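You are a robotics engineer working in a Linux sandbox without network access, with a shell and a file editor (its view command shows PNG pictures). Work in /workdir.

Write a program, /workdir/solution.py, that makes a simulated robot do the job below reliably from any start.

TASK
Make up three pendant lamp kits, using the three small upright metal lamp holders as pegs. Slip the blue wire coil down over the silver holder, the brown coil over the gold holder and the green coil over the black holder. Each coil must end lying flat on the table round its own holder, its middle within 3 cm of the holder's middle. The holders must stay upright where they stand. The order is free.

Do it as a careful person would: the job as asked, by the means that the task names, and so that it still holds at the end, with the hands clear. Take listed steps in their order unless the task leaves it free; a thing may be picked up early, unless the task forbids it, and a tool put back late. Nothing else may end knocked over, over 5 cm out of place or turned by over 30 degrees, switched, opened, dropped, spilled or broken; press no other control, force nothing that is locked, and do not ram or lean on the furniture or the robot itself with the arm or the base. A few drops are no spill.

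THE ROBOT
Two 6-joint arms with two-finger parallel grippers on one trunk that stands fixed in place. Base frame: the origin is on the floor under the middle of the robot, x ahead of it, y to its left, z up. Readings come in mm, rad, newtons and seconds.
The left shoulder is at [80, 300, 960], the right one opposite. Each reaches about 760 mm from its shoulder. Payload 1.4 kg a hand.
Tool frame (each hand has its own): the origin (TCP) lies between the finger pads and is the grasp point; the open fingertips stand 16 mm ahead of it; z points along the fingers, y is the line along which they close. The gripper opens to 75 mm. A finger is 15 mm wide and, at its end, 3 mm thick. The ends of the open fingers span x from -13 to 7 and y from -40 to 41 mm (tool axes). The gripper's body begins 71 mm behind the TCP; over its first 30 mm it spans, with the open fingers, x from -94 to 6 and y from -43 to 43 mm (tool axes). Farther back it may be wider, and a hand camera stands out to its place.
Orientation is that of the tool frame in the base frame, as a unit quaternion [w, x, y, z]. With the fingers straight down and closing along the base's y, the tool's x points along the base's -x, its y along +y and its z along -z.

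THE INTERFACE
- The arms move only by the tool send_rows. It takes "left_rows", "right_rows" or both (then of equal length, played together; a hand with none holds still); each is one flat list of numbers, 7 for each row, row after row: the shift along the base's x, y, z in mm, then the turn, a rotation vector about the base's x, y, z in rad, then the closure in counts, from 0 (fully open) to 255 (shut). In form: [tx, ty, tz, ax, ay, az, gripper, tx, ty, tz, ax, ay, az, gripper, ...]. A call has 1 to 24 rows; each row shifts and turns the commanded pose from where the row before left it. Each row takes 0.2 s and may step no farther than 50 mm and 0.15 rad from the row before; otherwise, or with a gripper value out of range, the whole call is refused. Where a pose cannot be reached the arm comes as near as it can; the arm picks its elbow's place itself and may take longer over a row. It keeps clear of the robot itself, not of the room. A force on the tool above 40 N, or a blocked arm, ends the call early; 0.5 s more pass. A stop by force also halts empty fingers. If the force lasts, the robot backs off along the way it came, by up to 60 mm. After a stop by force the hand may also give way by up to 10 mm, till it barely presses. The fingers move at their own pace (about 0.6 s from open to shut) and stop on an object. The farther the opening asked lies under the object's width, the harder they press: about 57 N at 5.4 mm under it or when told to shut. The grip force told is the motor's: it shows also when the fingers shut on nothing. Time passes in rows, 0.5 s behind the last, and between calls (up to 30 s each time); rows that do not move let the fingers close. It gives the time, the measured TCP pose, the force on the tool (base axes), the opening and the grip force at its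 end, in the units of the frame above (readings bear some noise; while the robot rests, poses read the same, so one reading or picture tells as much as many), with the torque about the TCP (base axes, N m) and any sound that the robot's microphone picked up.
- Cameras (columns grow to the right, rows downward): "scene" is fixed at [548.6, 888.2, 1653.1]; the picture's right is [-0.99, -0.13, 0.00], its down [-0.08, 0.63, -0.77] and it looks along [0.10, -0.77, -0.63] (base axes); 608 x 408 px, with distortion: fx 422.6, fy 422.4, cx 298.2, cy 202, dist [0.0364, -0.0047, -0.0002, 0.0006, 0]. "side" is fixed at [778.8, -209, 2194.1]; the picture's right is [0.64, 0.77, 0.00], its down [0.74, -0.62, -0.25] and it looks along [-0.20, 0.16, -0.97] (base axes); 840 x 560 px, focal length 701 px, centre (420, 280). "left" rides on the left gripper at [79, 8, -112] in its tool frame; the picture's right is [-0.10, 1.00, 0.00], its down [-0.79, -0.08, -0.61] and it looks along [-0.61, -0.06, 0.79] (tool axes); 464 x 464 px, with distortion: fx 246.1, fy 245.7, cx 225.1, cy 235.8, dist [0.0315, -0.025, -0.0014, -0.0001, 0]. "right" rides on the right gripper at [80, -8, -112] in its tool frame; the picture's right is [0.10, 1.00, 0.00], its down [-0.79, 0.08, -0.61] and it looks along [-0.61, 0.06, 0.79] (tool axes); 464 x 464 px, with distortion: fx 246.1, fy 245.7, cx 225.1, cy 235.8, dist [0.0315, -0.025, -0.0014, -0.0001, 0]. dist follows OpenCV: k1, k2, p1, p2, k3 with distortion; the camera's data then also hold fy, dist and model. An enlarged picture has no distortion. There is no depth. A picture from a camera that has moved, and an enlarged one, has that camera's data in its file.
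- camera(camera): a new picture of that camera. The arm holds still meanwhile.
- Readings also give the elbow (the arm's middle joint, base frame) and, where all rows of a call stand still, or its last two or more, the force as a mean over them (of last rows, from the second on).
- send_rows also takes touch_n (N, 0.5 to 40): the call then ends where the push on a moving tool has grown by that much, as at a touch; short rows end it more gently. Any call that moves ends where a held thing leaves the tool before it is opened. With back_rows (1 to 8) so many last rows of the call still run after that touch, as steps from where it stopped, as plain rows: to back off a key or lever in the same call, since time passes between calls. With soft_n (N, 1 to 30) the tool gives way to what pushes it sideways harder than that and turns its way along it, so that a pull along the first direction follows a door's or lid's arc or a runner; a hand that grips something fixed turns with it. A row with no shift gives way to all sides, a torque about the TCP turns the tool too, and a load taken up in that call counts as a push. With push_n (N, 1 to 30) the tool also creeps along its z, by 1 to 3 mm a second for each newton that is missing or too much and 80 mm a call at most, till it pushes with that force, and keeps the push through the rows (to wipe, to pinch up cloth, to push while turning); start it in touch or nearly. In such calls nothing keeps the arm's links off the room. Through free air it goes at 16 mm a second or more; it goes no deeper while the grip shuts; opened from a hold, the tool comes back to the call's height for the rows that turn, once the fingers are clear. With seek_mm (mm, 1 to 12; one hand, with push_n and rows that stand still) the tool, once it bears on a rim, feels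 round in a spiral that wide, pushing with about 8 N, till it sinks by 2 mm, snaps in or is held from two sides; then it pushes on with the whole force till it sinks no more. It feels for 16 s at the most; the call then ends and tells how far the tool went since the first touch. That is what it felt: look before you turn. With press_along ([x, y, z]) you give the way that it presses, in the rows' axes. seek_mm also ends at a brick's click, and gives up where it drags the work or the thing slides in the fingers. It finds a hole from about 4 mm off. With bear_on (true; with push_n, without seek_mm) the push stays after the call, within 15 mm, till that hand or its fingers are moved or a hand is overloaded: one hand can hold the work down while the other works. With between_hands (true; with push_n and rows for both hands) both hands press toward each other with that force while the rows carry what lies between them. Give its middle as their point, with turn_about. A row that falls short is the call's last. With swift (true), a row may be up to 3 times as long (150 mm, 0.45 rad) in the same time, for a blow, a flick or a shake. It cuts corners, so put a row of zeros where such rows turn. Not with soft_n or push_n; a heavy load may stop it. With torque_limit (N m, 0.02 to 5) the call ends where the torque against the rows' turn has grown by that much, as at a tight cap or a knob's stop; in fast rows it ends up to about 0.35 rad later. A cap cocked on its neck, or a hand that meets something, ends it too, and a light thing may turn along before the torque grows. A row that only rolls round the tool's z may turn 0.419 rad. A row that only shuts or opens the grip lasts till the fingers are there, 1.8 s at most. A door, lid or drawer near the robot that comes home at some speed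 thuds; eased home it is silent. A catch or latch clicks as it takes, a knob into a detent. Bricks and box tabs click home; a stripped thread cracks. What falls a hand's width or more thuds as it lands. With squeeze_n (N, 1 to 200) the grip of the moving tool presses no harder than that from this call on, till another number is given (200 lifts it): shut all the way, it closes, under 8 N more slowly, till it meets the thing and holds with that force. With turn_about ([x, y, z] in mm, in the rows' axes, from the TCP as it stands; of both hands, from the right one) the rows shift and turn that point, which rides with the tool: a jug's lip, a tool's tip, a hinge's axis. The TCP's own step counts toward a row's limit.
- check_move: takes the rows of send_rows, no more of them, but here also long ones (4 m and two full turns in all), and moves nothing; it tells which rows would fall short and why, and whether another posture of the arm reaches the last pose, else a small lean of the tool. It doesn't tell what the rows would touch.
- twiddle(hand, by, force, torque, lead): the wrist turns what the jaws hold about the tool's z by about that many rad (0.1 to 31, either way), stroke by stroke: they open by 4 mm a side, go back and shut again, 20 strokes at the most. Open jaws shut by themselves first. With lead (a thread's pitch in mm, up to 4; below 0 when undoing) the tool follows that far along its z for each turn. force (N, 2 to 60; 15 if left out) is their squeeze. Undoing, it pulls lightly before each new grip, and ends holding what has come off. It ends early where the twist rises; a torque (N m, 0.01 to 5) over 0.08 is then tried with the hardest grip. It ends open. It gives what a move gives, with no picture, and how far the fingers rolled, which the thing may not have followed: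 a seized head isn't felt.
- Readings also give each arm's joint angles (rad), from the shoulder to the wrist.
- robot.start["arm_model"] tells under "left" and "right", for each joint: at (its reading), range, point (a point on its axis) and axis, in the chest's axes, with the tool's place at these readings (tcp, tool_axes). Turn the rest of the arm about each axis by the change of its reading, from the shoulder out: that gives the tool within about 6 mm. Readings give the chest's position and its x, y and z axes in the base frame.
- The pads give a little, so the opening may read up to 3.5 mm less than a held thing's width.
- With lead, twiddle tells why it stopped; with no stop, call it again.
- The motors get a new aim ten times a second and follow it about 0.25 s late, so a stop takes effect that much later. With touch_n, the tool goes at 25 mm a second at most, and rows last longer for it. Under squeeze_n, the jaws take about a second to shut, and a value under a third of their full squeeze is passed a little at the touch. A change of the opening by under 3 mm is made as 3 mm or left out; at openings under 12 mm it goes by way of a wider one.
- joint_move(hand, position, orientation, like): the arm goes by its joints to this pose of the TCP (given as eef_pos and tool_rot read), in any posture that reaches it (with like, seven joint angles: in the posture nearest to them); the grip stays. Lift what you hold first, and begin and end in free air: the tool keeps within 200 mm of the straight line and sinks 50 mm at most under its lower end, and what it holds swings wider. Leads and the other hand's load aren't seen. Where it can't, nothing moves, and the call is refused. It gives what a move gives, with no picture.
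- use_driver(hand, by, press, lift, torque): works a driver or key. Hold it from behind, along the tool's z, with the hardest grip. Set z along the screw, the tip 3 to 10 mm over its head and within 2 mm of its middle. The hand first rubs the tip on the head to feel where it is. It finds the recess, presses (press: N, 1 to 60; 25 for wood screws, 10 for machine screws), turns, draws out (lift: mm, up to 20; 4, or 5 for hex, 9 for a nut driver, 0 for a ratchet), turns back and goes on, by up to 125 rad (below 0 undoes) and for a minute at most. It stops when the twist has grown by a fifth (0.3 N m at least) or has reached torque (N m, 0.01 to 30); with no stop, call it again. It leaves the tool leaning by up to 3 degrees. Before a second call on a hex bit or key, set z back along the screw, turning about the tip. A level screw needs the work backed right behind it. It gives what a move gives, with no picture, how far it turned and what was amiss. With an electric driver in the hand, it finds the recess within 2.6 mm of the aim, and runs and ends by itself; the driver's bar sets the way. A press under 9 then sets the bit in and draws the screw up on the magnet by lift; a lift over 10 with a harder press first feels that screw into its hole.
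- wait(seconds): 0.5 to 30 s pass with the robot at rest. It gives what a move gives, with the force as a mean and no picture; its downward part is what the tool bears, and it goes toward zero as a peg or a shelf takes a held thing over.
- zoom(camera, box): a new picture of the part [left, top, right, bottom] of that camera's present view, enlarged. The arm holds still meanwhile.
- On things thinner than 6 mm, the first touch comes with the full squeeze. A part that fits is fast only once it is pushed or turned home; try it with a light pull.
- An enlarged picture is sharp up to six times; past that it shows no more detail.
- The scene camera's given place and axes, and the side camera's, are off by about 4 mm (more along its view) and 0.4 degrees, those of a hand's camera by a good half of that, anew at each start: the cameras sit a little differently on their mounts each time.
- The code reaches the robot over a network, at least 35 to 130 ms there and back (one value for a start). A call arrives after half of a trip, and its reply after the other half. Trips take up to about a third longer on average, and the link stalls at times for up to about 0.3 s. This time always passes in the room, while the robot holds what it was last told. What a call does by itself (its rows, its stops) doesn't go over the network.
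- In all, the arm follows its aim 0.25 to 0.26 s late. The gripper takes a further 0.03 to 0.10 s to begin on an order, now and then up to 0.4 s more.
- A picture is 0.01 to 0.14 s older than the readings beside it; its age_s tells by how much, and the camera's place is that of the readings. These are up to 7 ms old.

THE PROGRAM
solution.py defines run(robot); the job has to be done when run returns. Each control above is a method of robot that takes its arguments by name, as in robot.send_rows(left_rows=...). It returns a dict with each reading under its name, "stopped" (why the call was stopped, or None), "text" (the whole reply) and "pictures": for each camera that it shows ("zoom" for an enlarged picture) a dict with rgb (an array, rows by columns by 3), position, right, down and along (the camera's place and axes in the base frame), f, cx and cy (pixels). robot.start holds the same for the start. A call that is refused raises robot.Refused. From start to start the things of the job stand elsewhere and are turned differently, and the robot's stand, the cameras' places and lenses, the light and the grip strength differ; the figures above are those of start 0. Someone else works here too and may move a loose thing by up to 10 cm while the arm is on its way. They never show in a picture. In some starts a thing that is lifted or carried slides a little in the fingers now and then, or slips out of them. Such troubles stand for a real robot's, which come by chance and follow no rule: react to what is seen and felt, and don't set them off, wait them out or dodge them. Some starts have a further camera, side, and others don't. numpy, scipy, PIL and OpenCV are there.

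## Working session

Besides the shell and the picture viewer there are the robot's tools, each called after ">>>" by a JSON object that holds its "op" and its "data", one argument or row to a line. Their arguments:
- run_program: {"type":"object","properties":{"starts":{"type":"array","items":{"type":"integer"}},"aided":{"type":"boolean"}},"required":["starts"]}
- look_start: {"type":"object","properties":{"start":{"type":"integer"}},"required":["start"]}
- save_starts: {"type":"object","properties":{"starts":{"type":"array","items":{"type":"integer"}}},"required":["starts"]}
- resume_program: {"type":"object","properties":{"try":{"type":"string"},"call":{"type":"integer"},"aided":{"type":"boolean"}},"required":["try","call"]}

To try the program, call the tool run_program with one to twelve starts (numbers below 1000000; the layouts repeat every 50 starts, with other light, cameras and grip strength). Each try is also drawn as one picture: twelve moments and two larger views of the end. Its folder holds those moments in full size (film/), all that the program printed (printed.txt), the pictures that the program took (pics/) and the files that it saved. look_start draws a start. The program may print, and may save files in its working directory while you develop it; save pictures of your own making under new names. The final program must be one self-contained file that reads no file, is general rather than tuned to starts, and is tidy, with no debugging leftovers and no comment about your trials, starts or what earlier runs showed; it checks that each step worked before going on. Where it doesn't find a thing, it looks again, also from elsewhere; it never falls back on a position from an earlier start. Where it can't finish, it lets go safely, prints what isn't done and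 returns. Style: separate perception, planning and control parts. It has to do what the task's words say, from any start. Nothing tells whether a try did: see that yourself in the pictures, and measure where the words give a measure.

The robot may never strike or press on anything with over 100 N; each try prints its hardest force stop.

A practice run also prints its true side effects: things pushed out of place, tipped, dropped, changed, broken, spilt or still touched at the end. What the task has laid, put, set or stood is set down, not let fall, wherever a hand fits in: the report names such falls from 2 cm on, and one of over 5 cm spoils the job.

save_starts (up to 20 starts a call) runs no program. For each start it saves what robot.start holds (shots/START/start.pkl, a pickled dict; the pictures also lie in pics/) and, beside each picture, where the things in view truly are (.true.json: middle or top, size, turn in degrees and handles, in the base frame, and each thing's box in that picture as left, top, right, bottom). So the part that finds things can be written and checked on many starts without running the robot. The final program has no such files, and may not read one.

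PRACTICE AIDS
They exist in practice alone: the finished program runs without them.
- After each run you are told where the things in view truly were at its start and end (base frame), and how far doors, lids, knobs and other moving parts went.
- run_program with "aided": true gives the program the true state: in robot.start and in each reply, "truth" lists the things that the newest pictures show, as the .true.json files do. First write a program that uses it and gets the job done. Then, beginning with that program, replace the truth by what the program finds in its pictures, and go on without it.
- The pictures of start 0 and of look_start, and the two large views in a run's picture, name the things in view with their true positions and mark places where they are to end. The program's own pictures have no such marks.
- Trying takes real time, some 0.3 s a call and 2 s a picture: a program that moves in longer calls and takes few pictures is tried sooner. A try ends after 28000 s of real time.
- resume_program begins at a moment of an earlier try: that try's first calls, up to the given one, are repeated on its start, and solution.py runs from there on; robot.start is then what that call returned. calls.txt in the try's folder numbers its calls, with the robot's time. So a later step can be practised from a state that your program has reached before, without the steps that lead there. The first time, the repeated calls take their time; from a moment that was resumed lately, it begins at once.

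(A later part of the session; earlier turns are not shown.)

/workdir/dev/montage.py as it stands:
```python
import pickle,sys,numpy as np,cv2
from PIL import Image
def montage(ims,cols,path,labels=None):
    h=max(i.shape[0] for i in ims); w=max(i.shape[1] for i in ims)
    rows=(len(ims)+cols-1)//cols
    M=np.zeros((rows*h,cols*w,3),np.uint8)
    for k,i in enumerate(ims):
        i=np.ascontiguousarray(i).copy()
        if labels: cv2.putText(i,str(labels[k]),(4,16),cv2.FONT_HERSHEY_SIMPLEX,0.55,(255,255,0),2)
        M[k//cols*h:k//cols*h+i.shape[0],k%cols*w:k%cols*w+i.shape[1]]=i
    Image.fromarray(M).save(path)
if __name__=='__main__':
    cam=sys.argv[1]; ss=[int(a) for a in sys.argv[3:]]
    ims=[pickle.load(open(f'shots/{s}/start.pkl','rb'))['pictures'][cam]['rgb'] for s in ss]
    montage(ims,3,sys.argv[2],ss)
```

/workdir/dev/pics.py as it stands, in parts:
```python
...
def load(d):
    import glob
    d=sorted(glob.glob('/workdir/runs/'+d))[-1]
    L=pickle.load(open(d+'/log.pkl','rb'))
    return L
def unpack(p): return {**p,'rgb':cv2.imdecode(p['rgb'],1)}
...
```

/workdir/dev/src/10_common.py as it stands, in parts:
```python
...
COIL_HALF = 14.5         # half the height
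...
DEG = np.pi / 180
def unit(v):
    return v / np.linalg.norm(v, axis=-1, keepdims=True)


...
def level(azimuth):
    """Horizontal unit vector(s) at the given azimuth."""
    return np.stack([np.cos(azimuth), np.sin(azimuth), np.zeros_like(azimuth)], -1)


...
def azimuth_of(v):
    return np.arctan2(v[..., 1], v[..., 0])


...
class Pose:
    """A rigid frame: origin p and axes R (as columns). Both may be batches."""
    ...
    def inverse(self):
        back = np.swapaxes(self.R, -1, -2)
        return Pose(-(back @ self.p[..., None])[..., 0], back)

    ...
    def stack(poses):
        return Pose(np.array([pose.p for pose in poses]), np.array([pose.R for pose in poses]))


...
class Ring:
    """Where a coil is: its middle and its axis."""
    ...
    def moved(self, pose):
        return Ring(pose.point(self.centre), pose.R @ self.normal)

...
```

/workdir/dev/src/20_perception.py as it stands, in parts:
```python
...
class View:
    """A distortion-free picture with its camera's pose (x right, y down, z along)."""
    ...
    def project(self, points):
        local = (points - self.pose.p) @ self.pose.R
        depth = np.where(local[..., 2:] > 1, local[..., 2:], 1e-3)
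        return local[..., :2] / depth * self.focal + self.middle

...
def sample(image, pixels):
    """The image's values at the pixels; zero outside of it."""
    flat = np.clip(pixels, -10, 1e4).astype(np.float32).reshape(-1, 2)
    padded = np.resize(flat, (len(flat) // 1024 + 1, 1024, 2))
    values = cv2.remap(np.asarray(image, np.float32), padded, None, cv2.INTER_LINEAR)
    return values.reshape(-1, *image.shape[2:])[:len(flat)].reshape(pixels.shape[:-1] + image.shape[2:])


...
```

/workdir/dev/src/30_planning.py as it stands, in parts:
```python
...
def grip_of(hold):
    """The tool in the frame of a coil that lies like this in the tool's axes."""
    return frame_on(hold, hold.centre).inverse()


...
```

```bash
cd /workdir/dev; cat tracing.py lib.py pics.py t7.py t8.py; ls ../runs ../shots; ls ../runs/007_start2
```

```text
# ======================= development tracing (not part of the final program) =======================
import pickle as _pk, time as _time, traceback as _tb
np.set_printoptions(precision=1,suppress=True,linewidth=220)
_LOG=[]; _TXT=[]; _S={'job':None,'truth':[],'t':0,'n':0,'tag':''}
def _say(*a): _TXT.append(f"[{_S['n']:3d} {_S['t']:5.1f}] "+' '.join(str(x) for x in a))
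def _pack(r):
    r=dict(r); r['pictures']={k:{**p,'rgb':cv2.imencode('.png',np.ascontiguousarray(p['rgb']),[cv2.IMWRITE_PNG_COMPRESSION,1])[1]} for k,p in r.get('pictures',{}).items()}
    return r
def _state():
    j=_S['job']
    if j is None: return None
    ring=lambda r:None if r is None else (r.centre,r.normal)
    return dict(hands={n:dict(read=(h.read.p,h.read.R),pose=(h.pose.p,h.pose.R),hold=ring(h.hold),cmd=(h.command.p,h.command.R),trim=h.trim.copy(),gap=h.gap) for n,h in j.hands.items()},
        coils={c:ring(r) for c,r in j.world.coils.items()},holders=dict(j.world.holders),cams={c.name:(c.pose.p,c.pose.R) for c in j.cameras})
class _Robot:
    def __init__(s,r):
        s._r=r; s.start=dict(r.start); s.Refused=r.Refused
        if HIDE: s.start['pictures']={k:v for k,v in r.start['pictures'].items() if k not in HIDE}
        _LOG.append(dict(call='start',kw={},reply=_pack(r.start),state=None,tag=''))
    def __getattr__(s,name):
        def f(**kw):
            st=_state(); r=getattr(s._r,name)(**kw); _S['n']+=1; _S['t']=r.get('time',_S['t'])
            if r.get('pictures') and 'truth' in r: _S['truth']=r['truth']+_S['truth']
            _LOG.append(dict(call=name,kw=kw,reply=_pack(r),state=st,tag=_S['tag']))
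            if r.get('stopped') or 'sound' in r.get('text','').lower() or 'heard' in r.get('text','').lower(): _say('STOP/SOUND',r.get('stopped'),[l for l in r['text'].split('\n') if 'sound' in l.lower() or 'heard' in l.lower()])
            return r
        return f
def _true(name,p):
    c=[o for o in _S['truth'] if o['name']==name and np.linalg.norm(np.array(o['centre'])[:2]-p[:2])<70]
    return c[0] if c else None
def _wrap(cls,name,after=None):
    f=getattr(cls,name)
    def g(self,*a,**k):
        old=_S['tag']; 
        if cls is Job: _S['tag']=name; _S['job']=self
        t=_time.process_time()
        try: r=f(self,*a,**k)
        except Setback as e: _say(name,'SETBACK',e); raise
        finally: _S['tag']=old
        if after: after(self,r,*a,**k)
        return r
    setattr(cls,name,g)
def _rel(self,colour,ring):
    h=self.world.holders.get(colour); tc=_true('wire coil',ring.centre); th=None if h is None else _true('lamp holder',h)
    s=f'ring {ring.centre} tilt {ring.tilt/DEG:.0f} h {ring.height:.0f}'
    if tc: s+=f" err {ring.centre-tc['centre']} dt {ring.tilt/DEG-tc['tilt']:.0f}"
    if h is not None: s+=f' holder {h[:2]}'
    if tc and th: s+=f" RELERR {(ring.centre-tc['centre']-h+th['centre'])[:2]}"
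    return s
def _skew(h): return f'shift {h.arm.shift} skew {rotvec(h.arm.skew)/DEG}'
_wrap(Job,'survey',lambda s,r:_say('survey',{c:v.centre[:2] for c,v in s.world.coils.items()},{c:v[:2] for c,v in s.world.holders.items()}))
_wrap(Job,'next_pick',lambda s,r:r and _say('PICK',r.colour,r.arm.name,f'cost {r.cost:.1f} heading {r.heading/DEG:.0f} side {r.grip.R[0,1]:.0f} lean {np.arccos(-r.grip.R[2,2])/DEG:.0f}'))
_wrap(Job,'sight_coil',lambda s,r,h,c:_say('sight',_rel(s,c,s.world.coils[c]),_skew(h)))
_wrap(Job,'track',lambda s,r,h,c,standing=False:_say('track'+'*'*standing,_rel(s,c,h.hold.moved(h.pose)),_skew(h),'grip',grip_of(h.hold).p,grip_of(h.hold).R[0,2].round(2),'gap',h.gap))
_wrap(Job,'review',lambda s,r,c:_say('review',c,c in s.world.coils and _rel(s,c,s.world.coils[c]),'seated',s.world.is_seated(c)))
_wrap(Job,'approach',lambda s,r,h,c:_say(f'hook heading {r.heading/DEG:.0f} tilt {r.tilt/DEG:.0f} depth {r.depth:.0f}'))
for _n in('take','lift','lower','hook_on','let_go','transit','run'): _wrap(Job,_n)
def _fol(s,r,tools,*a,**k):
    g=tools[-1]; _say('   ',_S['tag'],len(tools),'off',s.pose.p-g.p,'lag',(s.arm.angles(s.pose)-s.arm.angles(g))/DEG,'trim',s.trim/DEG)
_wrap(Hand,'follow',_fol)
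_fc=fit_coil
def fit_coil(o,g,hs,ts):
    r=_fc(o,g,hs,ts)
    if ts<15*DEG and _S['tag']!='survey': _say('      fit',[len(x.rays) for x in o],f'sup {r.support:.2f} mis {r.misfit:.0f}',r.ring.centre-g.centre,f'{angle_between(r.ring.normal,g.normal)/DEG:.1f}')
    return r
_rh=refind_holder
def refind_holder(v,w,c):
    r=_rh(v,w,c); _say('      holder',v.size[0],r and f'{r.finish} {r.score:.2f} {(r.foot-w.holders[c])[:2]}'); return r
_run=run
def run(robot):
    t=_time.process_time()
    try: _run(_Robot(robot))
    except Exception: _say(_tb.format_exc()); print('CRASH',_tb.format_exc()[-300:])
    finally:
        _say(f'cpu {_time.process_time()-t:.0f}')
        _pk.dump(_LOG,open('log.pkl','wb')); open('trace.txt','w').write('\n'.join(_TXT)+'\n')
import glob as _g
for _f in sorted(_g.glob('/workdir/dev/src/*.py')): exec(compile(open(_f).read(),_f,'exec'))
import pickle,time
from data import runs
from montage import montage
np.set_printoptions(precision=2,suppress=True,linewidth=200)
campose=picture_pose
def quat(q): return Rotation.from_quat([q[1],q[2],q[3],q[0]]).as_matrix()
def mkview(st,p):
    for n in('scene','side'):
        if n in st['pictures'] and np.allclose(st['pictures'][n]['position'],p['position'],atol=.2): return View(p,campose(st['pictures'][n]))
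    return View(p,campose(p))
def rgb(v): return np.clip(np.exp(v.log)-4,0,255).astype(np.uint8)
def draw_ring(im,v,r,col=(255,0,0)):
    w=r.wall_points(48)-r.centre
    for rad in(COIL_MID-COIL_WALL+1.5,COIL_OUTER-1.5):
        for h in(-COIL_HALF+1.5,COIL_HALF-1.5):
            uv=v.project(r.centre+w*rad/COIL_MID+h*r.normal)
            for q in uv[v.contains(uv)]: cv2.circle(im,(int(round(q[0])),int(round(q[1]))),1,col,-1)
def draw_holder(im,v,foot,col=(255,0,0)):
    t=v.pose.p-foot; uv=v.project(foot+holder_edges(np.arctan2(t[1],t[0]))[0])
    for q in uv[v.contains(uv)]: cv2.circle(im,(int(round(q[0])),int(round(q[1]))),1,col,-1)
def true_coils(r): return dict(zip(KITS,sorted([np.array(o['centre']) for o in r['truth'] if o['name']=='wire coil'],key=lambda c:-c[1])))
import sys
from lib import *
def load(d):
    import glob
    d=sorted(glob.glob('/workdir/runs/'+d))[-1]
    L=pickle.load(open(d+'/log.pkl','rb'))
    return L
def unpack(p): return {**p,'rgb':cv2.imdecode(p['rgb'],1)}
if __name__=='__main__':
    # pics.py size cols run:idx,idx ...
    size,cols=int(sys.argv[1]),int(sys.argv[2]); ims=[];lab=[]
    for a in sys.argv[3:]:
        d,ii=a.split(':'); L=load(d)
        idx=[j for i in ii.split(',') for j in (range(int(i.split('-')[0]),int(i.split('-')[1])+1) if '-' in i else [int(i)])]
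        for i in idx:
            for k,p in L[i]['reply'].get('pictures',{}).items():
                im=unpack(p)['rgb']; s=size/max(im.shape[:2]); ims.append(cv2.resize(im,None,fx=s,fy=s,interpolation=cv2.INTER_AREA)); lab.append(f"{d[-3:]} {i} {L[i]['tag']}")
    montage(ims,cols,'v.png',lab)
from lib import *
lay=pickle.load(open('layouts.pkl','rb'))
st=pickle.load(open('../shots/0/start.pkl','rb'))
arms=[Arm(st,n) for n in('left','right')]
print(np.degrees([arms[0].chain.lowest,arms[0].chain.highest]),np.degrees(arms[0].angles(arms[0].rest_pose())),arms[0].rest_pose().p)
for s,L in lay.items():
    w=World(); w.coils={c:Ring.lying(p) for c,p in L['coils'].items()}; w.holders={c:np.array([*p,880.]) for c,p in L['holders'].items()}
    out=[]; t=time.time()
    while True:
        ps=[plan_pick(arms,w,c) for c in KITS if not w.is_seated(c)]
        p=min(filter(None,ps),key=lambda p:p.cost,default=None)
        if p is None: break
        c=plan_carry(p.arm,lifted(frame_on(w.coils[p.colour],level(p.heading))),p.grip,w,p.colour)
        out.append(f'{p.colour[:2]} {p.arm.name[0]} c{p.cost:.1f} s{p.grip.R[0,1]:.0f} th{np.arccos(-p.grip.R[2,2])/DEG:.0f} h{p.heading/DEG:.0f}>{c.hook.heading/DEG:.0f} a{c.hook.tilt/DEG:.0f} d{c.hook.depth:.0f} z{c.frames[0].p[2]-880:.0f} t{np.arcsin(c.frames[0].R[2,0])/DEG:.0f} |')
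        w.coils[p.colour]=Ring.lying(w.holders[p.colour])
    print(s,*out,'' if len(out)==3 else 'FAIL',f'{time.time()-t:.0f}s')
from pics import *
import glob
ims=[]
area=np.array([[360.,-640],[960,460]]); g=table_grid(area,3,883)
for d in sorted(glob.glob('../runs/00[67]_*'))[:10]:
    L=load(d.split('/')[-1]); cams=[e['state']['cams'] for e in L if e['state']][-1]
    Z=[e for e in L if e['tag']=='survey']
    row=[]
    for n,zz in(('scene',Z[:3]),('side',Z[3:])):
        Y=np.full(g.shape[:2],-1.)
        for e in zz:
            v=View(unpack(e['reply']['pictures']['zoom']),Pose(*cams[n])); uv=v.project(g); t=sample(cv2.GaussianBlur(v.tint,(0,0),1),uv)
            Y=np.where(v.contains(uv,2),t[...,1]+t[...,0],Y)
        im=cv2.applyColorMap(np.clip((Y+.3)/.4*255,0,255).astype(np.uint8),cv2.COLORMAP_JET)[...,::-1].copy()
        hat=[o for e in L for o in e['reply'].get('truth',[]) if 'hat' in o['name']]
        if hat:
            c=hat[0]['centre']; cv2.ellipse(im,(int((c[1]+640)/3),int((c[0]-360)/3)),(48,37),0,0,360,(255,255,255),1)
        ims.append(im[::-1,::-1])
montage(ims,4,'v.png')
../runs:
002_start1
003_start1
004_start1
005_start50
005_start52
005_start53
005_start54
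005_start55
005_start56
005_start57
005_start58
005_start59
005_start60
005_start63
005_start68
006_start0
006_start18
007_start1
007_start10
007_start13
007_start19
007_start2
007_start3
007_start5
007_start6
007_start8

../shots:
0
1
10
11
12
13
14
15
16
17
18
19
2
3
4
5
6
7
8
9
calls.txt
film
film.png
log.pkl
pics
printed.txt
solution.py
trace.txt
```

View /workdir/runs/007_start2/film.png

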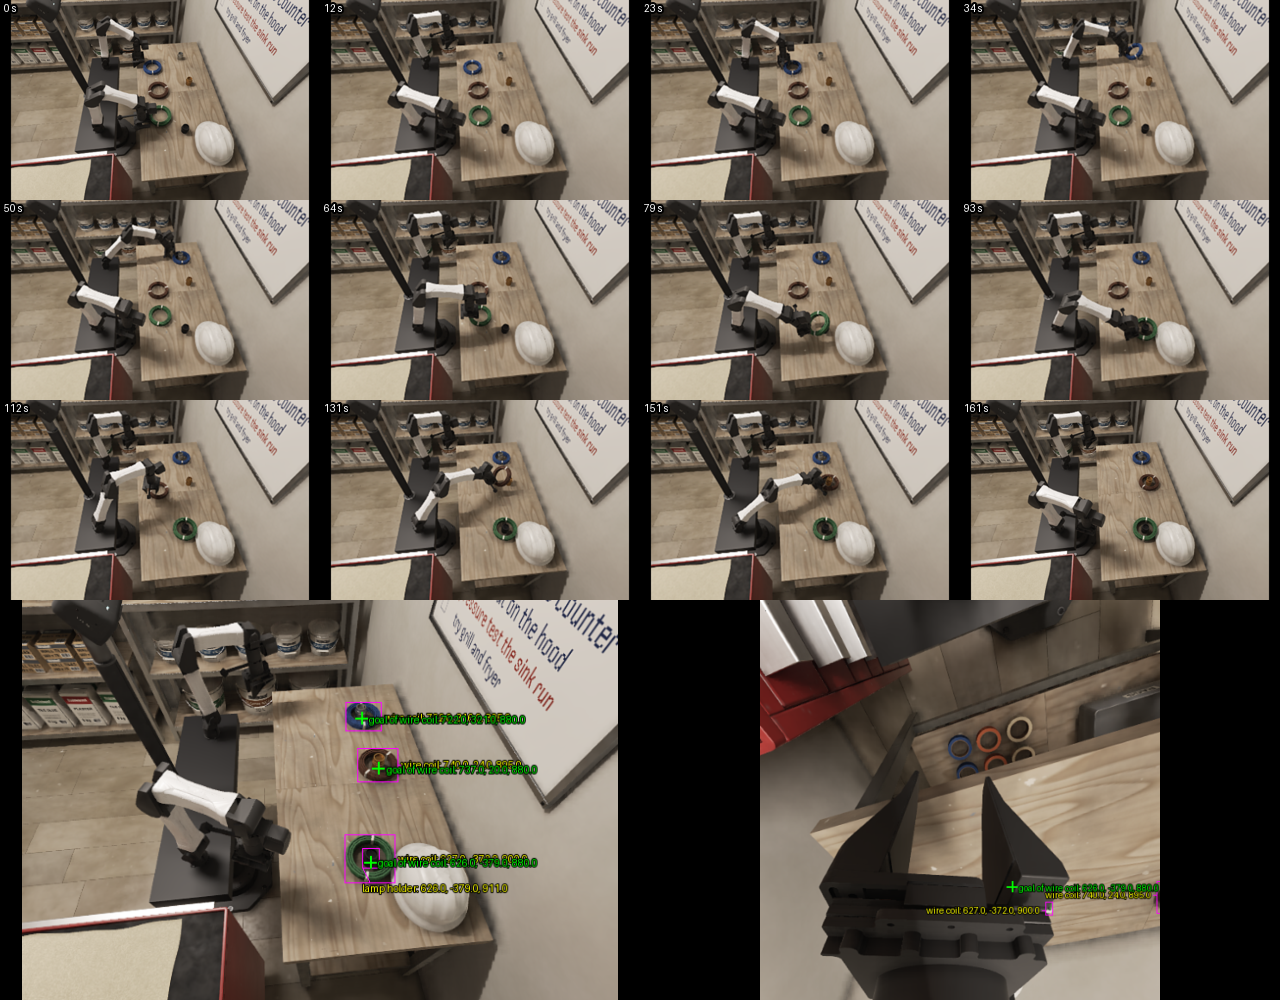

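```bash
cd /workdir/runs; grep -v '^\[.*\]     ' 007_start2/trace.txt | cut -c1-250 | head -50; cat 007_start2/printed.txt; python3 - <<'E'
import json,glob
for s in (2,):
    for f in sorted(glob.glob(f'/workdir/shots/{s}/pics/*scene*.true.json')):
        for o in json.load(open(f)): print(o if not isinstance(o,dict) else {k:v for k,v in o.items() if k!='box'})
E
```

```text
[ 10   6.1] survey {'green': array([ 474.3, -260.1]), 'brown': array([485.8, -34. ]), 'blue': array([460.7, 219.9])} {'blue': array([719.5, 319.3]), 'green': array([ 623.4, -381.7]), 'brown': array([734.5,  17.7])}
[ 10   6.1] PICK blue left cost 0.3 heading -1 side -1 lean 0
[ 15  16.8] sight ring [460.9 218.9 894.5] tilt 0 h 0 err [-3.1 -3.1 -0.5] dt 0 holder [719.5 319.3] RELERR [-0.6 -1.4] shift [-0.6 -2.8  4.6] skew [-0.6  0.8  0. ]
[ 27  28.5] track ring [455.7 233.2 918.9] tilt 1 h 23 err [-3.3 -2.8 -1.1] dt 1 holder [719.2 318.8] RELERR [-0.6 -0.6] shift [-4.2 -1.9  4.8] skew [-2.6  0.3 -0. ] grip [12.8 -0.  20.1] -0.0 gap 29.7
[ 32  34.8] track ring [657.3 306.7 964.6] tilt 32 h 33 err [-2.7 -2.3 -0.4] dt 0 holder [719.2 319.3] RELERR [ 0.1 -0.6] shift [-8.2 -4.1  3.8] skew [-2.6  1.5  0.1] grip [12.6  0.  21.5] -0.02 gap 28.3
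[ 32  34.8] hook heading 2 tilt 32 depth 74
[ 38  39.1] track ring [704.1 320.9 957.4] tilt 32 h 26 err [-2.9 -2.1  0.4] dt -0 holder [717.2 319.3] RELERR [ 1.8 -0.4] shift [-8.4 -2.2  2.7] skew [-2.4  1.5  0.2] grip [12.6  0.  21.2] -0.02 gap 28.3
[ 43  43.2] track* ring [705.9 321.2 937.4] tilt 34 h 4 err [-3.1 -1.8 -0.6] dt -0 holder [718.7 318.8] RELERR [0.2 0.3] shift [-7.4 -0.4  3.8] skew [-2.5  0.7  0.1] grip [12.4  0.  20.7] -0.01 gap 28.3
[ 48  56.2] review blue ring [729.5 314.1 894.5] tilt 0 h 0 err [-2.5 -1.9 -0.5] dt 0 holder [719.5 318.5] RELERR [0.  0.6] seated True
[ 48  56.2] PICK green right cost 0.4 heading -4 side 1 lean 0
[ 53  64.3] sight ring [ 474.7 -258.9  894.5] tilt 0 h 0 err [-2.3 -2.9 -0.5] dt 0 holder [ 623.4 -381.7] RELERR [ 0.3 -0.1] shift [-0.9 -4.5 -3.7] skew [-1.2  3.   0. ]
[ 63  74.7] track ring [ 468.7 -265.9  919.5] tilt 1 h 24 err [-2.3 -2.9 -0.5] dt 1 holder [ 623.7 -382. ] RELERR [0. 0.] shift [-3.1 -3.5 -4.8] skew [-1.3  2.1 -0. ] grip [16.8  0.  15.7] 0.01 gap 22.1
[ 68  80.0] track ring [ 567.2 -367.5  957.4] tilt 32 h 26 err [-2.8 -2.5  0.4] dt 1 holder [ 623.2 -382. ] RELERR [-0.   0.5] shift [-2.2  0.6 -9. ] skew [-1.3  3.8 -0. ] grip [17.   0.  19.3] -0.0 gap 22.1
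[ 68  80.0] hook heading -8 tilt 32 depth 74
[ 72  82.4] track ring [ 607.2 -381.   957.3] tilt 32 h 25 err [-1.8 -2.   0.3] dt 0 holder [ 623.7 -382. ] RELERR [0.5 1. ] shift [ -1.9  -0.9 -10.1] skew [-1.   3.4  0.2] grip [16.6  0.  18.9] 0.0 gap 22.1
[ 77  86.6] track* ring [ 609.1 -381.5  934.2] tilt 33 h 2 err [-2.9 -2.5  0.2] dt 1 holder [ 624.2 -382. ] RELERR [-1.1  0.5] shift [-1.8 -0.4 -8.4] skew [-0.9  2.9  0.3] grip [16.6 -0.  18.6] 0.01 gap 22.1
[ 84 103.2] review green ring [ 625.8 -374.3  894.5] tilt 0 h 0 err [-1.2 -2.3 -5.5] dt -3 holder [ 623.2 -382.5] RELERR [1.7 1.2] seated True
[ 84 103.2] PICK brown right cost 1.7 heading 2 side -1 lean 16
[ 90 114.0] sight ring [485.2 -35.4 894.5] tilt 0 h 0 err [-2.8 -3.4 -0.5] dt 0 holder [734.5  17.7] RELERR [-0.3 -1.2] shift [-0.6 -5.4 -3.5] skew [-4.4  0.8  0.2]
[101 125.6] track ring [482.  -28.3 919.9] tilt 3 h 22 err [-3.  -3.3 -1.1] dt -0 holder [734.5  18. ] RELERR [-0.4 -1.3] shift [-2.  -4.6 -8.3] skew [-3.5  1.1  0.2] grip [13.9  0.  15. ] -0.01 gap 23.8
[106 131.8] track ring [665.4   7.3 970.7] tilt 46 h 26 err [-1.6 -0.7 -2.3] dt 2 holder [734.5  18. ] RELERR [0.9 1.4] shift [ -0.9   3.7 -17.1] skew [-1.1 -0.1  2.1] grip [13.6 -0.  15.6] -0.01 gap 23.8
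[106 131.8] hook heading 25 tilt 44 depth 74
[112 135.9] track ring [705.8   3.1 969.1] tilt 41 h 29 err [-2.2 -2.9  0.1] dt 0 holder [734.7  17.7] RELERR [ 0.1 -0.6] shift [ -4.6   0.5 -15.9] skew [-3.8  1.4  0.3] grip [14.2 -0.  14.5] -0.01 gap 23.8
[118 139.8] track ring [711.2   6.6 969.4] tilt 44 h 27 err [-1.8 -2.4 -0.6] dt 0 holder [734.7  17.7] RELERR [ 0.5 -0.1] shift [ -2.3   0.9 -16.5] skew [-3.5  1.3  0.6] grip [13.5 -0.  15.3] -0.01 gap 23.8
[123 144.1] track* ring [710.5   4.2 944.2] tilt 45 h 1 err [-1.5 -1.8 -0.8] dt 1 holder [734.4  17.7] RELERR [1.  0.5] shift [ -1.2   0.4 -14.5] skew [-3.   0.8  0.8] grip [13.7  0.  15.9] -0.01 gap 23.8
[130 161.2] review brown ring [737.4  21.1 894.5] tilt 0 h 0 err [-2.6 -2.9 -0.5] dt 0 holder [734.9  17.7] RELERR [-0.5 -0.6] seated True
[130 161.2] cpu 32
time_s
things
```

```bash
cd /workdir/dev; cat > t9.py <<'E'
from pics import *
import glob
for d in sorted(glob.glob('../runs/00[67]_*')):
    L=load(d.split('/')[-1]); truth=[]; out=[]
    prev=None
    for i,e in enumerate(L):
        if e['reply'].get('pictures') and 'truth' in e['reply']: truth=e['reply']['truth']+truth
        if e['tag']=='lift' and L[i-1]['tag']=='take':
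            n=[k for k in e['kw']][0].split('_')[0]; h=e['state']['hands'][n]; P=Pose(*h['pose']); r=Ring(*h['hold']).moved(P)
            t=[o for o in truth if o['name']=='wire coil' and np.linalg.norm(np.array(o['centre'])[:2]-r.centre[:2])<40][0]
            az=azimuth_of(P.p-r.centre)/DEG
            zs=[];gs=[]
            for f in L[i:]:
                hh=f['state']['hands'][n]
                if hh['hold'] is None: break
                if f['tag']=='track' and f['call']=='zoom': zs.append(round(grip_of(Ring(*hh['hold'])).p[2])); gs.append(hh['gap'])
            tk=[k for k in t if 'turn' in k or 'yaw' in k][0]
            print(d[-8:],n[0],f"rel {(az-t[tk])%360:5.0f} {(az-t[tk])%180:4.0f} gap {h['gap']:.1f} F {L[i-1]['reply'][n+'_grasp_force']:.0f} z0 {grip_of(Ring(*h['hold'])).p[2]:.0f}",zs[::2],gs[::2])
print(t)
E
python3 t9.py | sort -k5 -n
```

```text
{'name': 'wire coil', 'centre': [543.0, -26.0, 895.0], 'size': [158.0, 158.0, 31.0], 'yaw': 0.0, 'tilt': 0, 'foot_top_z': [880.0, 911.0]}
_start18 r rel     1    1 gap 29.4 F 59 z0 14 [14] [29.3]
_start18 r rel   199   19 gap 22.1 F 60 z0 17 [18, 22, 22, 23] [22.1, 22.0, 22.0, 22.0]
7_start1 l rel   201   21 gap 22.0 F 58 z0 16 [15, 16, 14, 15] [22.0, 22.0, 22.0, 22.0]
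6_start0 l rel    22   22 gap 22.0 F 58 z0 19 [16, 17, 17, 16] [22.0, 22.0, 22.0, 22.0]
_start13 r rel    24   24 gap 22.6 F 54 z0 19 [19, 19, 19, 19] [22.4, 22.4, 22.4, 22.4]
7_start3 r rel   209   29 gap 22.2 F 57 z0 19 [19, 28, 28, 28] [22.2, 22.0, 22.0, 22.0]
7_start6 l rel   210   30 gap 22.0 F 56 z0 17 [16, 20, 21, 21] [22.0, 22.0, 22.0, 22.0]
7_start8 l rel    32   32 gap 26.5 F 56 z0 17 [16, 15, 16, 17] [26.5, 26.5, 26.5, 26.5]
6_start0 r rel    41   41 gap 23.4 F 57 z0 16 [16, 18, 18, 18] [23.4, 22.4, 22.4, 22.4]
_start10 r rel    53   53 gap 30.4 F 60 z0 16 [16, 16, 15, 15] [30.4, 30.4, 30.4, 30.4]
_start10 l rel   239   59 gap 29.7 F 59 z0 19 [20, 21, 20, 20] [29.7, 29.7, 29.7, 29.7]
_start13 l rel   240   60 gap 22.0 F 54 z0 15 [12, 13, 14, 15] [22.0, 22.0, 22.0, 22.0]
_start18 l rel   241   61 gap 26.9 F 60 z0 17 [18, 16, 16, 15] [26.9, 26.9, 26.9, 26.9]
7_start5 r rel    66   66 gap 22.1 F 50 z0 17 [17, 18, 18, 17] [22.1, 22.1, 22.1, 22.1]
7_start5 l rel    76   76 gap 22.0 F 49 z0 14 [14, 15, 14, 14] [22.0, 22.0, 22.0, 22.0]
_start19 l rel    83   83 gap 23.2 F 60 z0 15 [14, 16, 15, 15] [23.2, 23.2, 23.1, 23.1]
_start13 r rel   264   84 gap 25.2 F 54 z0 22 [21, 21, 21, 21] [25.2, 25.2, 25.2, 25.0]
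7_start2 l rel   272   92 gap 29.7 F 56 z0 21 [20, 21, 21, 21] [29.7, 28.3, 28.3, 28.3]
_start10 r rel    96   96 gap 27.1 F 59 z0 14 [12, 15, 14, 14] [26.7, 26.7, 26.7, 26.7]
7_start5 r rel   277   97 gap 28.4 F 50 z0 14 [13, 13, 15, 13] [28.4, 28.3, 27.1, 27.1]
7_start6 r rel   277   97 gap 30.8 F 55 z0 17 [18, 16, 16, 15] [30.8, 30.1, 29.7, 29.7]
7_start2 r rel   100  100 gap 22.1 F 56 z0 17 [16, 19, 19, 19] [22.1, 22.1, 22.1, 22.1]
_start13 r rel   287  107 gap 22.0 F 54 z0 18 [-13] [22.0]
7_start8 r rel   122  122 gap 30.4 F 55 z0 19 [19, 19, 20, 19] [30.4, 30.4, 30.4, 30.4]
7_start1 r rel   311  131 gap 29.6 F 57 z0 18 [18, 18, 18, 18] [29.6, 29.6, 29.6, 29.6]
6_start0 r rel   312  132 gap 27.6 F 56 z0 15 [13, 13, 17, 16] [27.6, 27.6, 25.9, 25.9]
7_start6 r rel   322  142 gap 28.3 F 56 z0 15 [12, 14, 15, 14, 14] [28.3, 28.0, 28.0, 28.0, 28.0]
_start19 r rel   165  165 gap 27.7 F 59 z0 16 [-20] [27.0]
7_start8 r rel   168  168 gap 22.9 F 56 z0 16 [16, 16] [22.9, 22.9]
_start19 r rel   348  168 gap 22.0 F 60 z0 17 [16, 17, 17, 18] [22.0, 22.0, 22.0, 22.0]
7_start2 r rel   349  169 gap 23.8 F 56 z0 15 [15, 16, 14, 15, 16] [23.8, 23.8, 23.8, 23.8, 23.8]
7_start1 r rel   177  177 gap 27.7 F 58 z0 18 [18, 19, 18, 18] [27.7, 27.7, 27.7, 27.7]
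```

```bash
cd /workdir/dev; cat > t10.py <<'E'
from pics import *
import glob
ims=[]
for d in sorted(glob.glob('../runs/00[67]_*')):
    L=load(d.split('/')[-1]); new=False
    for i,e in enumerate(L):
        if e['tag']=='lift' and L[i-1]['tag']=='take': new=True
        if new and e['call']=='camera':
            n=e['kw']['camera']; new=False
            im=unpack(e['reply']['pictures'][n])['rgb']
            ims.append((e['state']['hands'][n]['gap'],d[-3:],cv2.resize(im[0:300,80:380],(250,250),interpolation=cv2.INTER_AREA)))
ims.sort(key=lambda x:x[0])
sel=ims[:5]+ims[15:20]+ims[-10:]
montage([x[2] for x in sel],5,'v.png',[f'{x[0]:.1f} {x[1]}' for x in sel])
E
python3 t10.py
```

```text
(no output)
```

View /workdir/dev/v.png

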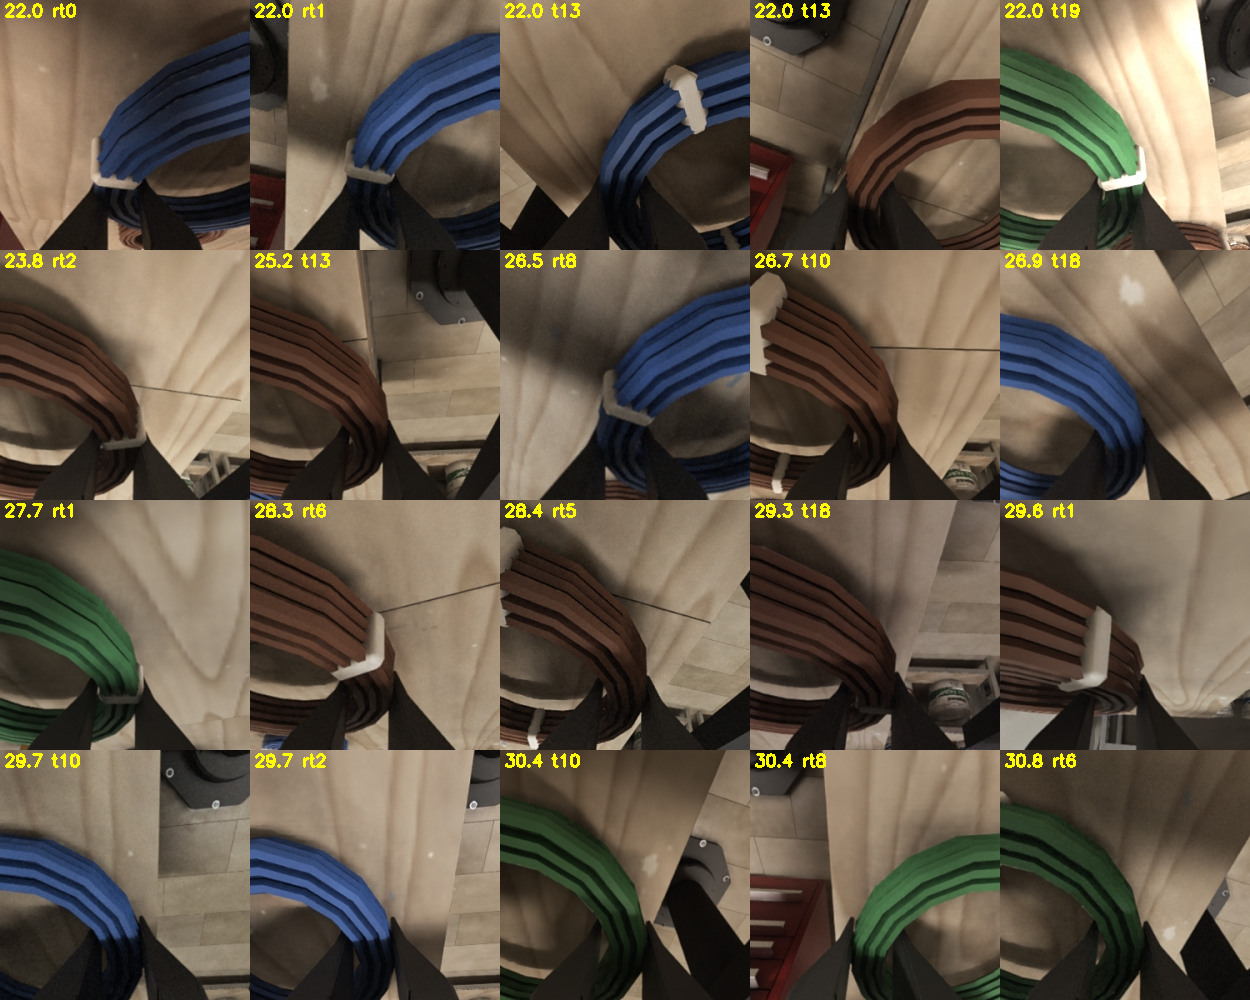

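```bash
cd /workdir/dev; cat > t11.py <<'E'
from pics import *
import glob,sys
rows=[]
for d in sorted(sum([glob.glob('../runs/'+a) for a in sys.argv[1:]],[])):
    L=load(d.split('/')[-1]); truth=[]
    for i,e in enumerate(L):
        if e['reply'].get('pictures') and 'truth' in e['reply']: truth=e['reply']['truth']+truth
        if e['tag']=='let_go' and L[i-1]['tag']=='track':
            n=[k for k in e['kw']][0].split('_')[0]; h=e['state']['hands'][n]; P=Pose(*h['pose']); hold=Ring(*h['hold']); r=hold.moved(P)
            near=lambda T,nm,p:min([o for o in T if o['name']==nm][:6],key=lambda o:np.linalg.norm(np.array(o['centre'])[:2]-p[:2]))
            t=[o for o in truth if o['name']=='wire coil' and np.linalg.norm(np.array(o['centre'])[:2]-r.centre[:2])<40]
            if not t: continue
            err=np.array(t[0]['centre'])-r.centre
            F=P@grip_of(hold).inverse(); hd=azimuth_of(F.R[:,0])
            nxt=[f for f in L[i:] if f['tag']=='review']
            if not nxt: continue
            fin=near(nxt[0]['reply']['truth'],'wire coil',r.centre)
            v=np.array(fin['centre'])-err-F.p
            g=grip_of(hold)
            rows.append((r.tilt/DEG,v@level(hd),v@level(hd+np.pi/2),h['gap'],g.p[2],np.arcsin(F.R[2,1])/DEG,r.height,np.arccos(-g.R[2,2])/DEG*g.R[0,1],(hd-azimuth_of(P.p-[80,300 if n=='left' else -300,0]))/DEG))
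            print(d[-3:],n[0],'tilt %.0f along %.0f across %.0f gap %.0f gz %.0f roll %.0f h %.0f lean %.0f sidew %.0f'%rows[-1],fin['centre'][2],fin['tilt'])
R=np.array(rows); print(R.mean(0),R.std(0)); print(np.corrcoef(R.T)[1:3])
E
python3 t11.py '00[67]_*' | sort -k4 -n
python3 - <<'E'
import pickle,numpy as np
lay=pickle.load(open('/workdir/dev/layouts.pkl','rb'))
print(lay[2])
E
```

```text
[[-0.14  1.   -0.14 -0.16 -0.29 -0.23  0.16  0.32  0.19]
 [ 0.   -0.14  1.   -0.22  0.36 -0.12 -0.1   0.02 -0.23]]
[33.96 77.5  -0.97 25.25 17.02  0.07  2.03 -5.32 -0.07] [ 3.03  3.68  8.68  3.11  2.46  0.47  1.05 12.99  5.96]
rt1 r tilt 32 along 73 across 12 gap 30 gz 18 roll -0 h 2 lean -39 sidew -17 895.0 0
rt1 r tilt 32 along 76 across 5 gap 28 gz 18 roll 0 h 2 lean -16 sidew -0 895.0 0
rt5 r tilt 32 along 74 across 2 gap 22 gz 17 roll -0 h -0 lean -16 sidew 0 895.0 0
rt8 l tilt 32 along 79 across 5 gap 26 gz 17 roll 0 h 3 lean 15 sidew 8 895.0 0
t10 r tilt 32 along 81 across -19 gap 30 gz 15 roll -1 h 3 lean -0 sidew 9 895.0 0
rt0 l tilt 33 along 78 across -1 gap 22 gz 16 roll -1 h 2 lean 25 sidew 10 895.0 0
rt0 r tilt 33 along 77 across 0 gap 26 gz 16 roll -0 h 3 lean -1 sidew -2 895.0 0
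rt0 r tilt 33 along 84 across -1 gap 22 gz 18 roll -0 h 2 lean -4 sidew 0 895.0 0
rt1 l tilt 33 along 77 across -2 gap 22 gz 15 roll -0 h 2 lean 7 sidew 9 895.0 0
rt2 r tilt 33 along 72 across 9 gap 22 gz 19 roll 0 h 2 lean 1 sidew 1 900.0 3
rt5 l tilt 33 along 87 across -0 gap 22 gz 14 roll 0 h 1 lean -1 sidew 0 895.0 0
rt5 r tilt 33 along 74 across -10 gap 27 gz 13 roll 1 h 1 lean -17 sidew -1 895.0 0
rt6 l tilt 33 along 76 across -0 gap 22 gz 21 roll -0 h 2 lean -16 sidew 1 895.0 0
rt8 r tilt 33 along 78 across 22 gap 30 gz 19 roll 0 h 4 lean 1 sidew 0 895.0 0
t10 l tilt 33 along 76 across -14 gap 30 gz 20 roll 0 h 3 lean -2 sidew -0 895.0 0
t13 l tilt 33 along 77 across 1 gap 22 gz 15 roll 0 h 2 lean 1 sidew 1 895.0 0
t13 r tilt 33 along 81 across 7 gap 22 gz 19 roll -0 h 1 lean 16 sidew 0 899.0 3
t18 l tilt 33 along 80 across -11 gap 27 gz 15 roll 0 h 1 lean -8 sidew 0 895.0 0
t18 r tilt 33 along 71 across -0 gap 22 gz 23 roll 0 h 1 lean 1 sidew 0 895.0 0
t19 l tilt 33 along 81 across -1 gap 23 gz 15 roll -0 h 3 lean -1 sidew -0 895.0 0
t19 r tilt 33 along 82 across -3 gap 22 gz 18 roll -0 h 2 lean -7 sidew 0 895.0 0
rt2 l tilt 34 along 80 across -8 gap 28 gz 21 roll -0 h 4 lean -1 sidew -0 895.0 0
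rt6 r tilt 37 along 73 across -12 gap 30 gz 15 roll 0 h 4 lean -8 sidew 8 901.0 4
rt6 r tilt 37 along 77 across -10 gap 28 gz 14 roll 1 h 2 lean -25 sidew -10 895.0 0
t10 r tilt 37 along 77 across -8 gap 27 gz 14 roll 0 h 2 lean -18 sidew -9 895.0 0
t13 r tilt 41 along 74 across 8 gap 25 gz 21 roll -1 h 1 lean -16 sidew -9 895.0 0
rt2 r tilt 45 along 78 across 4 gap 24 gz 16 roll 0 h 1 lean -15 sidew -0 895.0 0
{'coils': {'blue': [464.0, 222.0], 'brown': [488.0, -32.0], 'green': [477.0, -256.0]}, 'holders': {'blue': [722.0, 321.0], 'brown': [np.float64(734.0), np.float64(22.0)], 'green': [626.0, -379.0]}}
```

```bash
cd /workdir/dev; python3 t9.py | grep rel > /tmp/g.txt; python3 - <<'E'
import numpy as np,re
D=np.array([[float(x) for x in re.search(r'rel +(\d+) +\d+ gap ([\d.]+)',l).groups()] for l in open('/tmp/g.txt')])
a=np.radians(D[:,0]); g=D[:,1]
for N in range(2,25):
    A=np.c_[np.ones(len(a)),np.cos(N*a),np.sin(N*a)]; c=np.linalg.lstsq(A,g,rcond=None)[0]
    print(N,round((g-A@c).std(),2),round(np.degrees(np.arctan2(c[2],c[1]))/N,1),end=' | ')
E
python3 t9.py | grep rel | awk '{print $1,$2,$4,$7}' | tr '\n' ';'
```

```text
2 2.96 -57.8 | 3 3.11 28.5 | 4 3.22 -32.1 | 5 3.12 -31.0 | 6 3.15 -3.2 | 7 3.09 12.5 | 8 2.49 2.4 | 9 3.16 -2.9 | 10 3.19 15.5 | 11 3.2 -14.3 | 12 2.95 4.1 | 13 3.11 1.1 | 14 3.25 -1.6 | 15 3.17 5.3 | 16 3.16 4.8 | 17 3.25 -1.5 | 18 2.94 -4.6 | 19 3.06 -6.2 | 20 3.15 0.2 | 21 2.88 0.9 | 22 3.1 -2.1 | 23 3.18 -1.8 | 24 3.22 -3.4 | 6_start0 r 41 23.4;6_start0 r 312 27.6;6_start0 l 22 22.0;_start18 r 199 22.1;_start18 l 241 26.9;_start18 r 1 29.4;7_start1 r 177 27.7;7_start1 l 201 22.0;7_start1 r 311 29.6;_start10 l 239 29.7;_start10 r 53 30.4;_start10 r 96 27.1;_start13 r 24 22.6;_start13 l 240 22.0;_start13 r 287 22.0;_start13 r 264 25.2;_start19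 l 83 23.2;_start19 r 348 22.0;_start19 r 165 27.7;7_start2 l 272 29.7;7_start2 r 100 22.1;7_start2 r 349 23.8;7_start3 r 209 22.2;7_start5 l 76 22.0;7_start5 r 66 22.1;7_start5 r 277 28.4;7_start6 l 210 22.0;7_start6 r 277 30.8;7_start6 r 322 28.3;7_start8 r 122 30.4;7_start8 l 32 26.5;7_start8 r 168 22.9;
```

```bash
cd /workdir/dev; cat > t12.py <<'E'
from pics import *
import glob
def tie_profile(view,ring,colour):
    az=np.arange(120)*3*DEG
    a=unit(np.cross(ring.normal,[0,1,0]))*-1; a=unit(np.array([1.,0,0])-ring.normal[0]*ring.normal); b=np.cross(ring.normal,a)
    way=np.cos(az)[:,None]*a+np.sin(az)[:,None]*b
    pts=np.stack([ring.centre+r*way+COIL_HALF*ring.normal for r in(58,62,66,70)],1)
    uv=view.project(pts)
    return sample(view.light,uv).mean(1)-view.wood_light, sample(view.paint[colour],uv).mean(1)
import matplotlib; matplotlib.use('Agg'); import matplotlib.pyplot as plt
fig,ax=plt.subplots(8,4,figsize=(14,11)); ax=ax.ravel(); k=0
for d in sorted(glob.glob('../runs/00[67]_*')):
    L=load(d.split('/')[-1]); truth=[]
    for i,e in enumerate(L):
        if e['reply'].get('pictures') and 'truth' in e['reply']: truth=e['reply']['truth']+truth
        if e['tag']=='lift' and L[i-1]['tag']=='take':
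            n=[k for k in e['kw']][0].split('_')[0]; h=e['state']['hands'][n]; P=Pose(*h['pose']); r=Ring(*h['hold']).moved(P)
            t=[o for o in truth if o['name']=='wire coil' and np.linalg.norm(np.array(o['centre'])[:2]-r.centre[:2])<40][0]
            col=min(e['state']['coils'],key=lambda c:np.linalg.norm(e['state']['coils'][c][0]-r.centre))
            az=azimuth_of(P.p-r.centre)/DEG
            Z=[f for f in L[:i] if f['tag']=='sight_coil'][-3:]
            for f,cn in zip(Z[1:],('scene','side')):
                v=View(unpack(f['reply']['pictures']['zoom']),Pose(*f['state']['cams'][cn])); l,p=tie_profile(v,r,col)
                ax[k].plot(np.arange(120)*3,l)
            ax[k].axvline(az%360,c='r'); ax[k].axvline(t['yaw']%360,c='g'); ax[k].set_title(f"{d[-3:]} {col} gap {h['gap']:.1f}",fontsize=8,pad=1); ax[k].set_xticks([]); k+=1
plt.tight_layout(); plt.savefig('v.png',dpi=90)
E
python3 t12.py
```

```text
Traceback (most recent call last):
  File "/workdir/dev/t12.py", line 10, in <module>
    import matplotlib; matplotlib.use('Agg'); import matplotlib.pyplot as plt
    ^^^^^^^^^^^^^^^^^
ModuleNotFoundError: No module named 'matplotlib'
```

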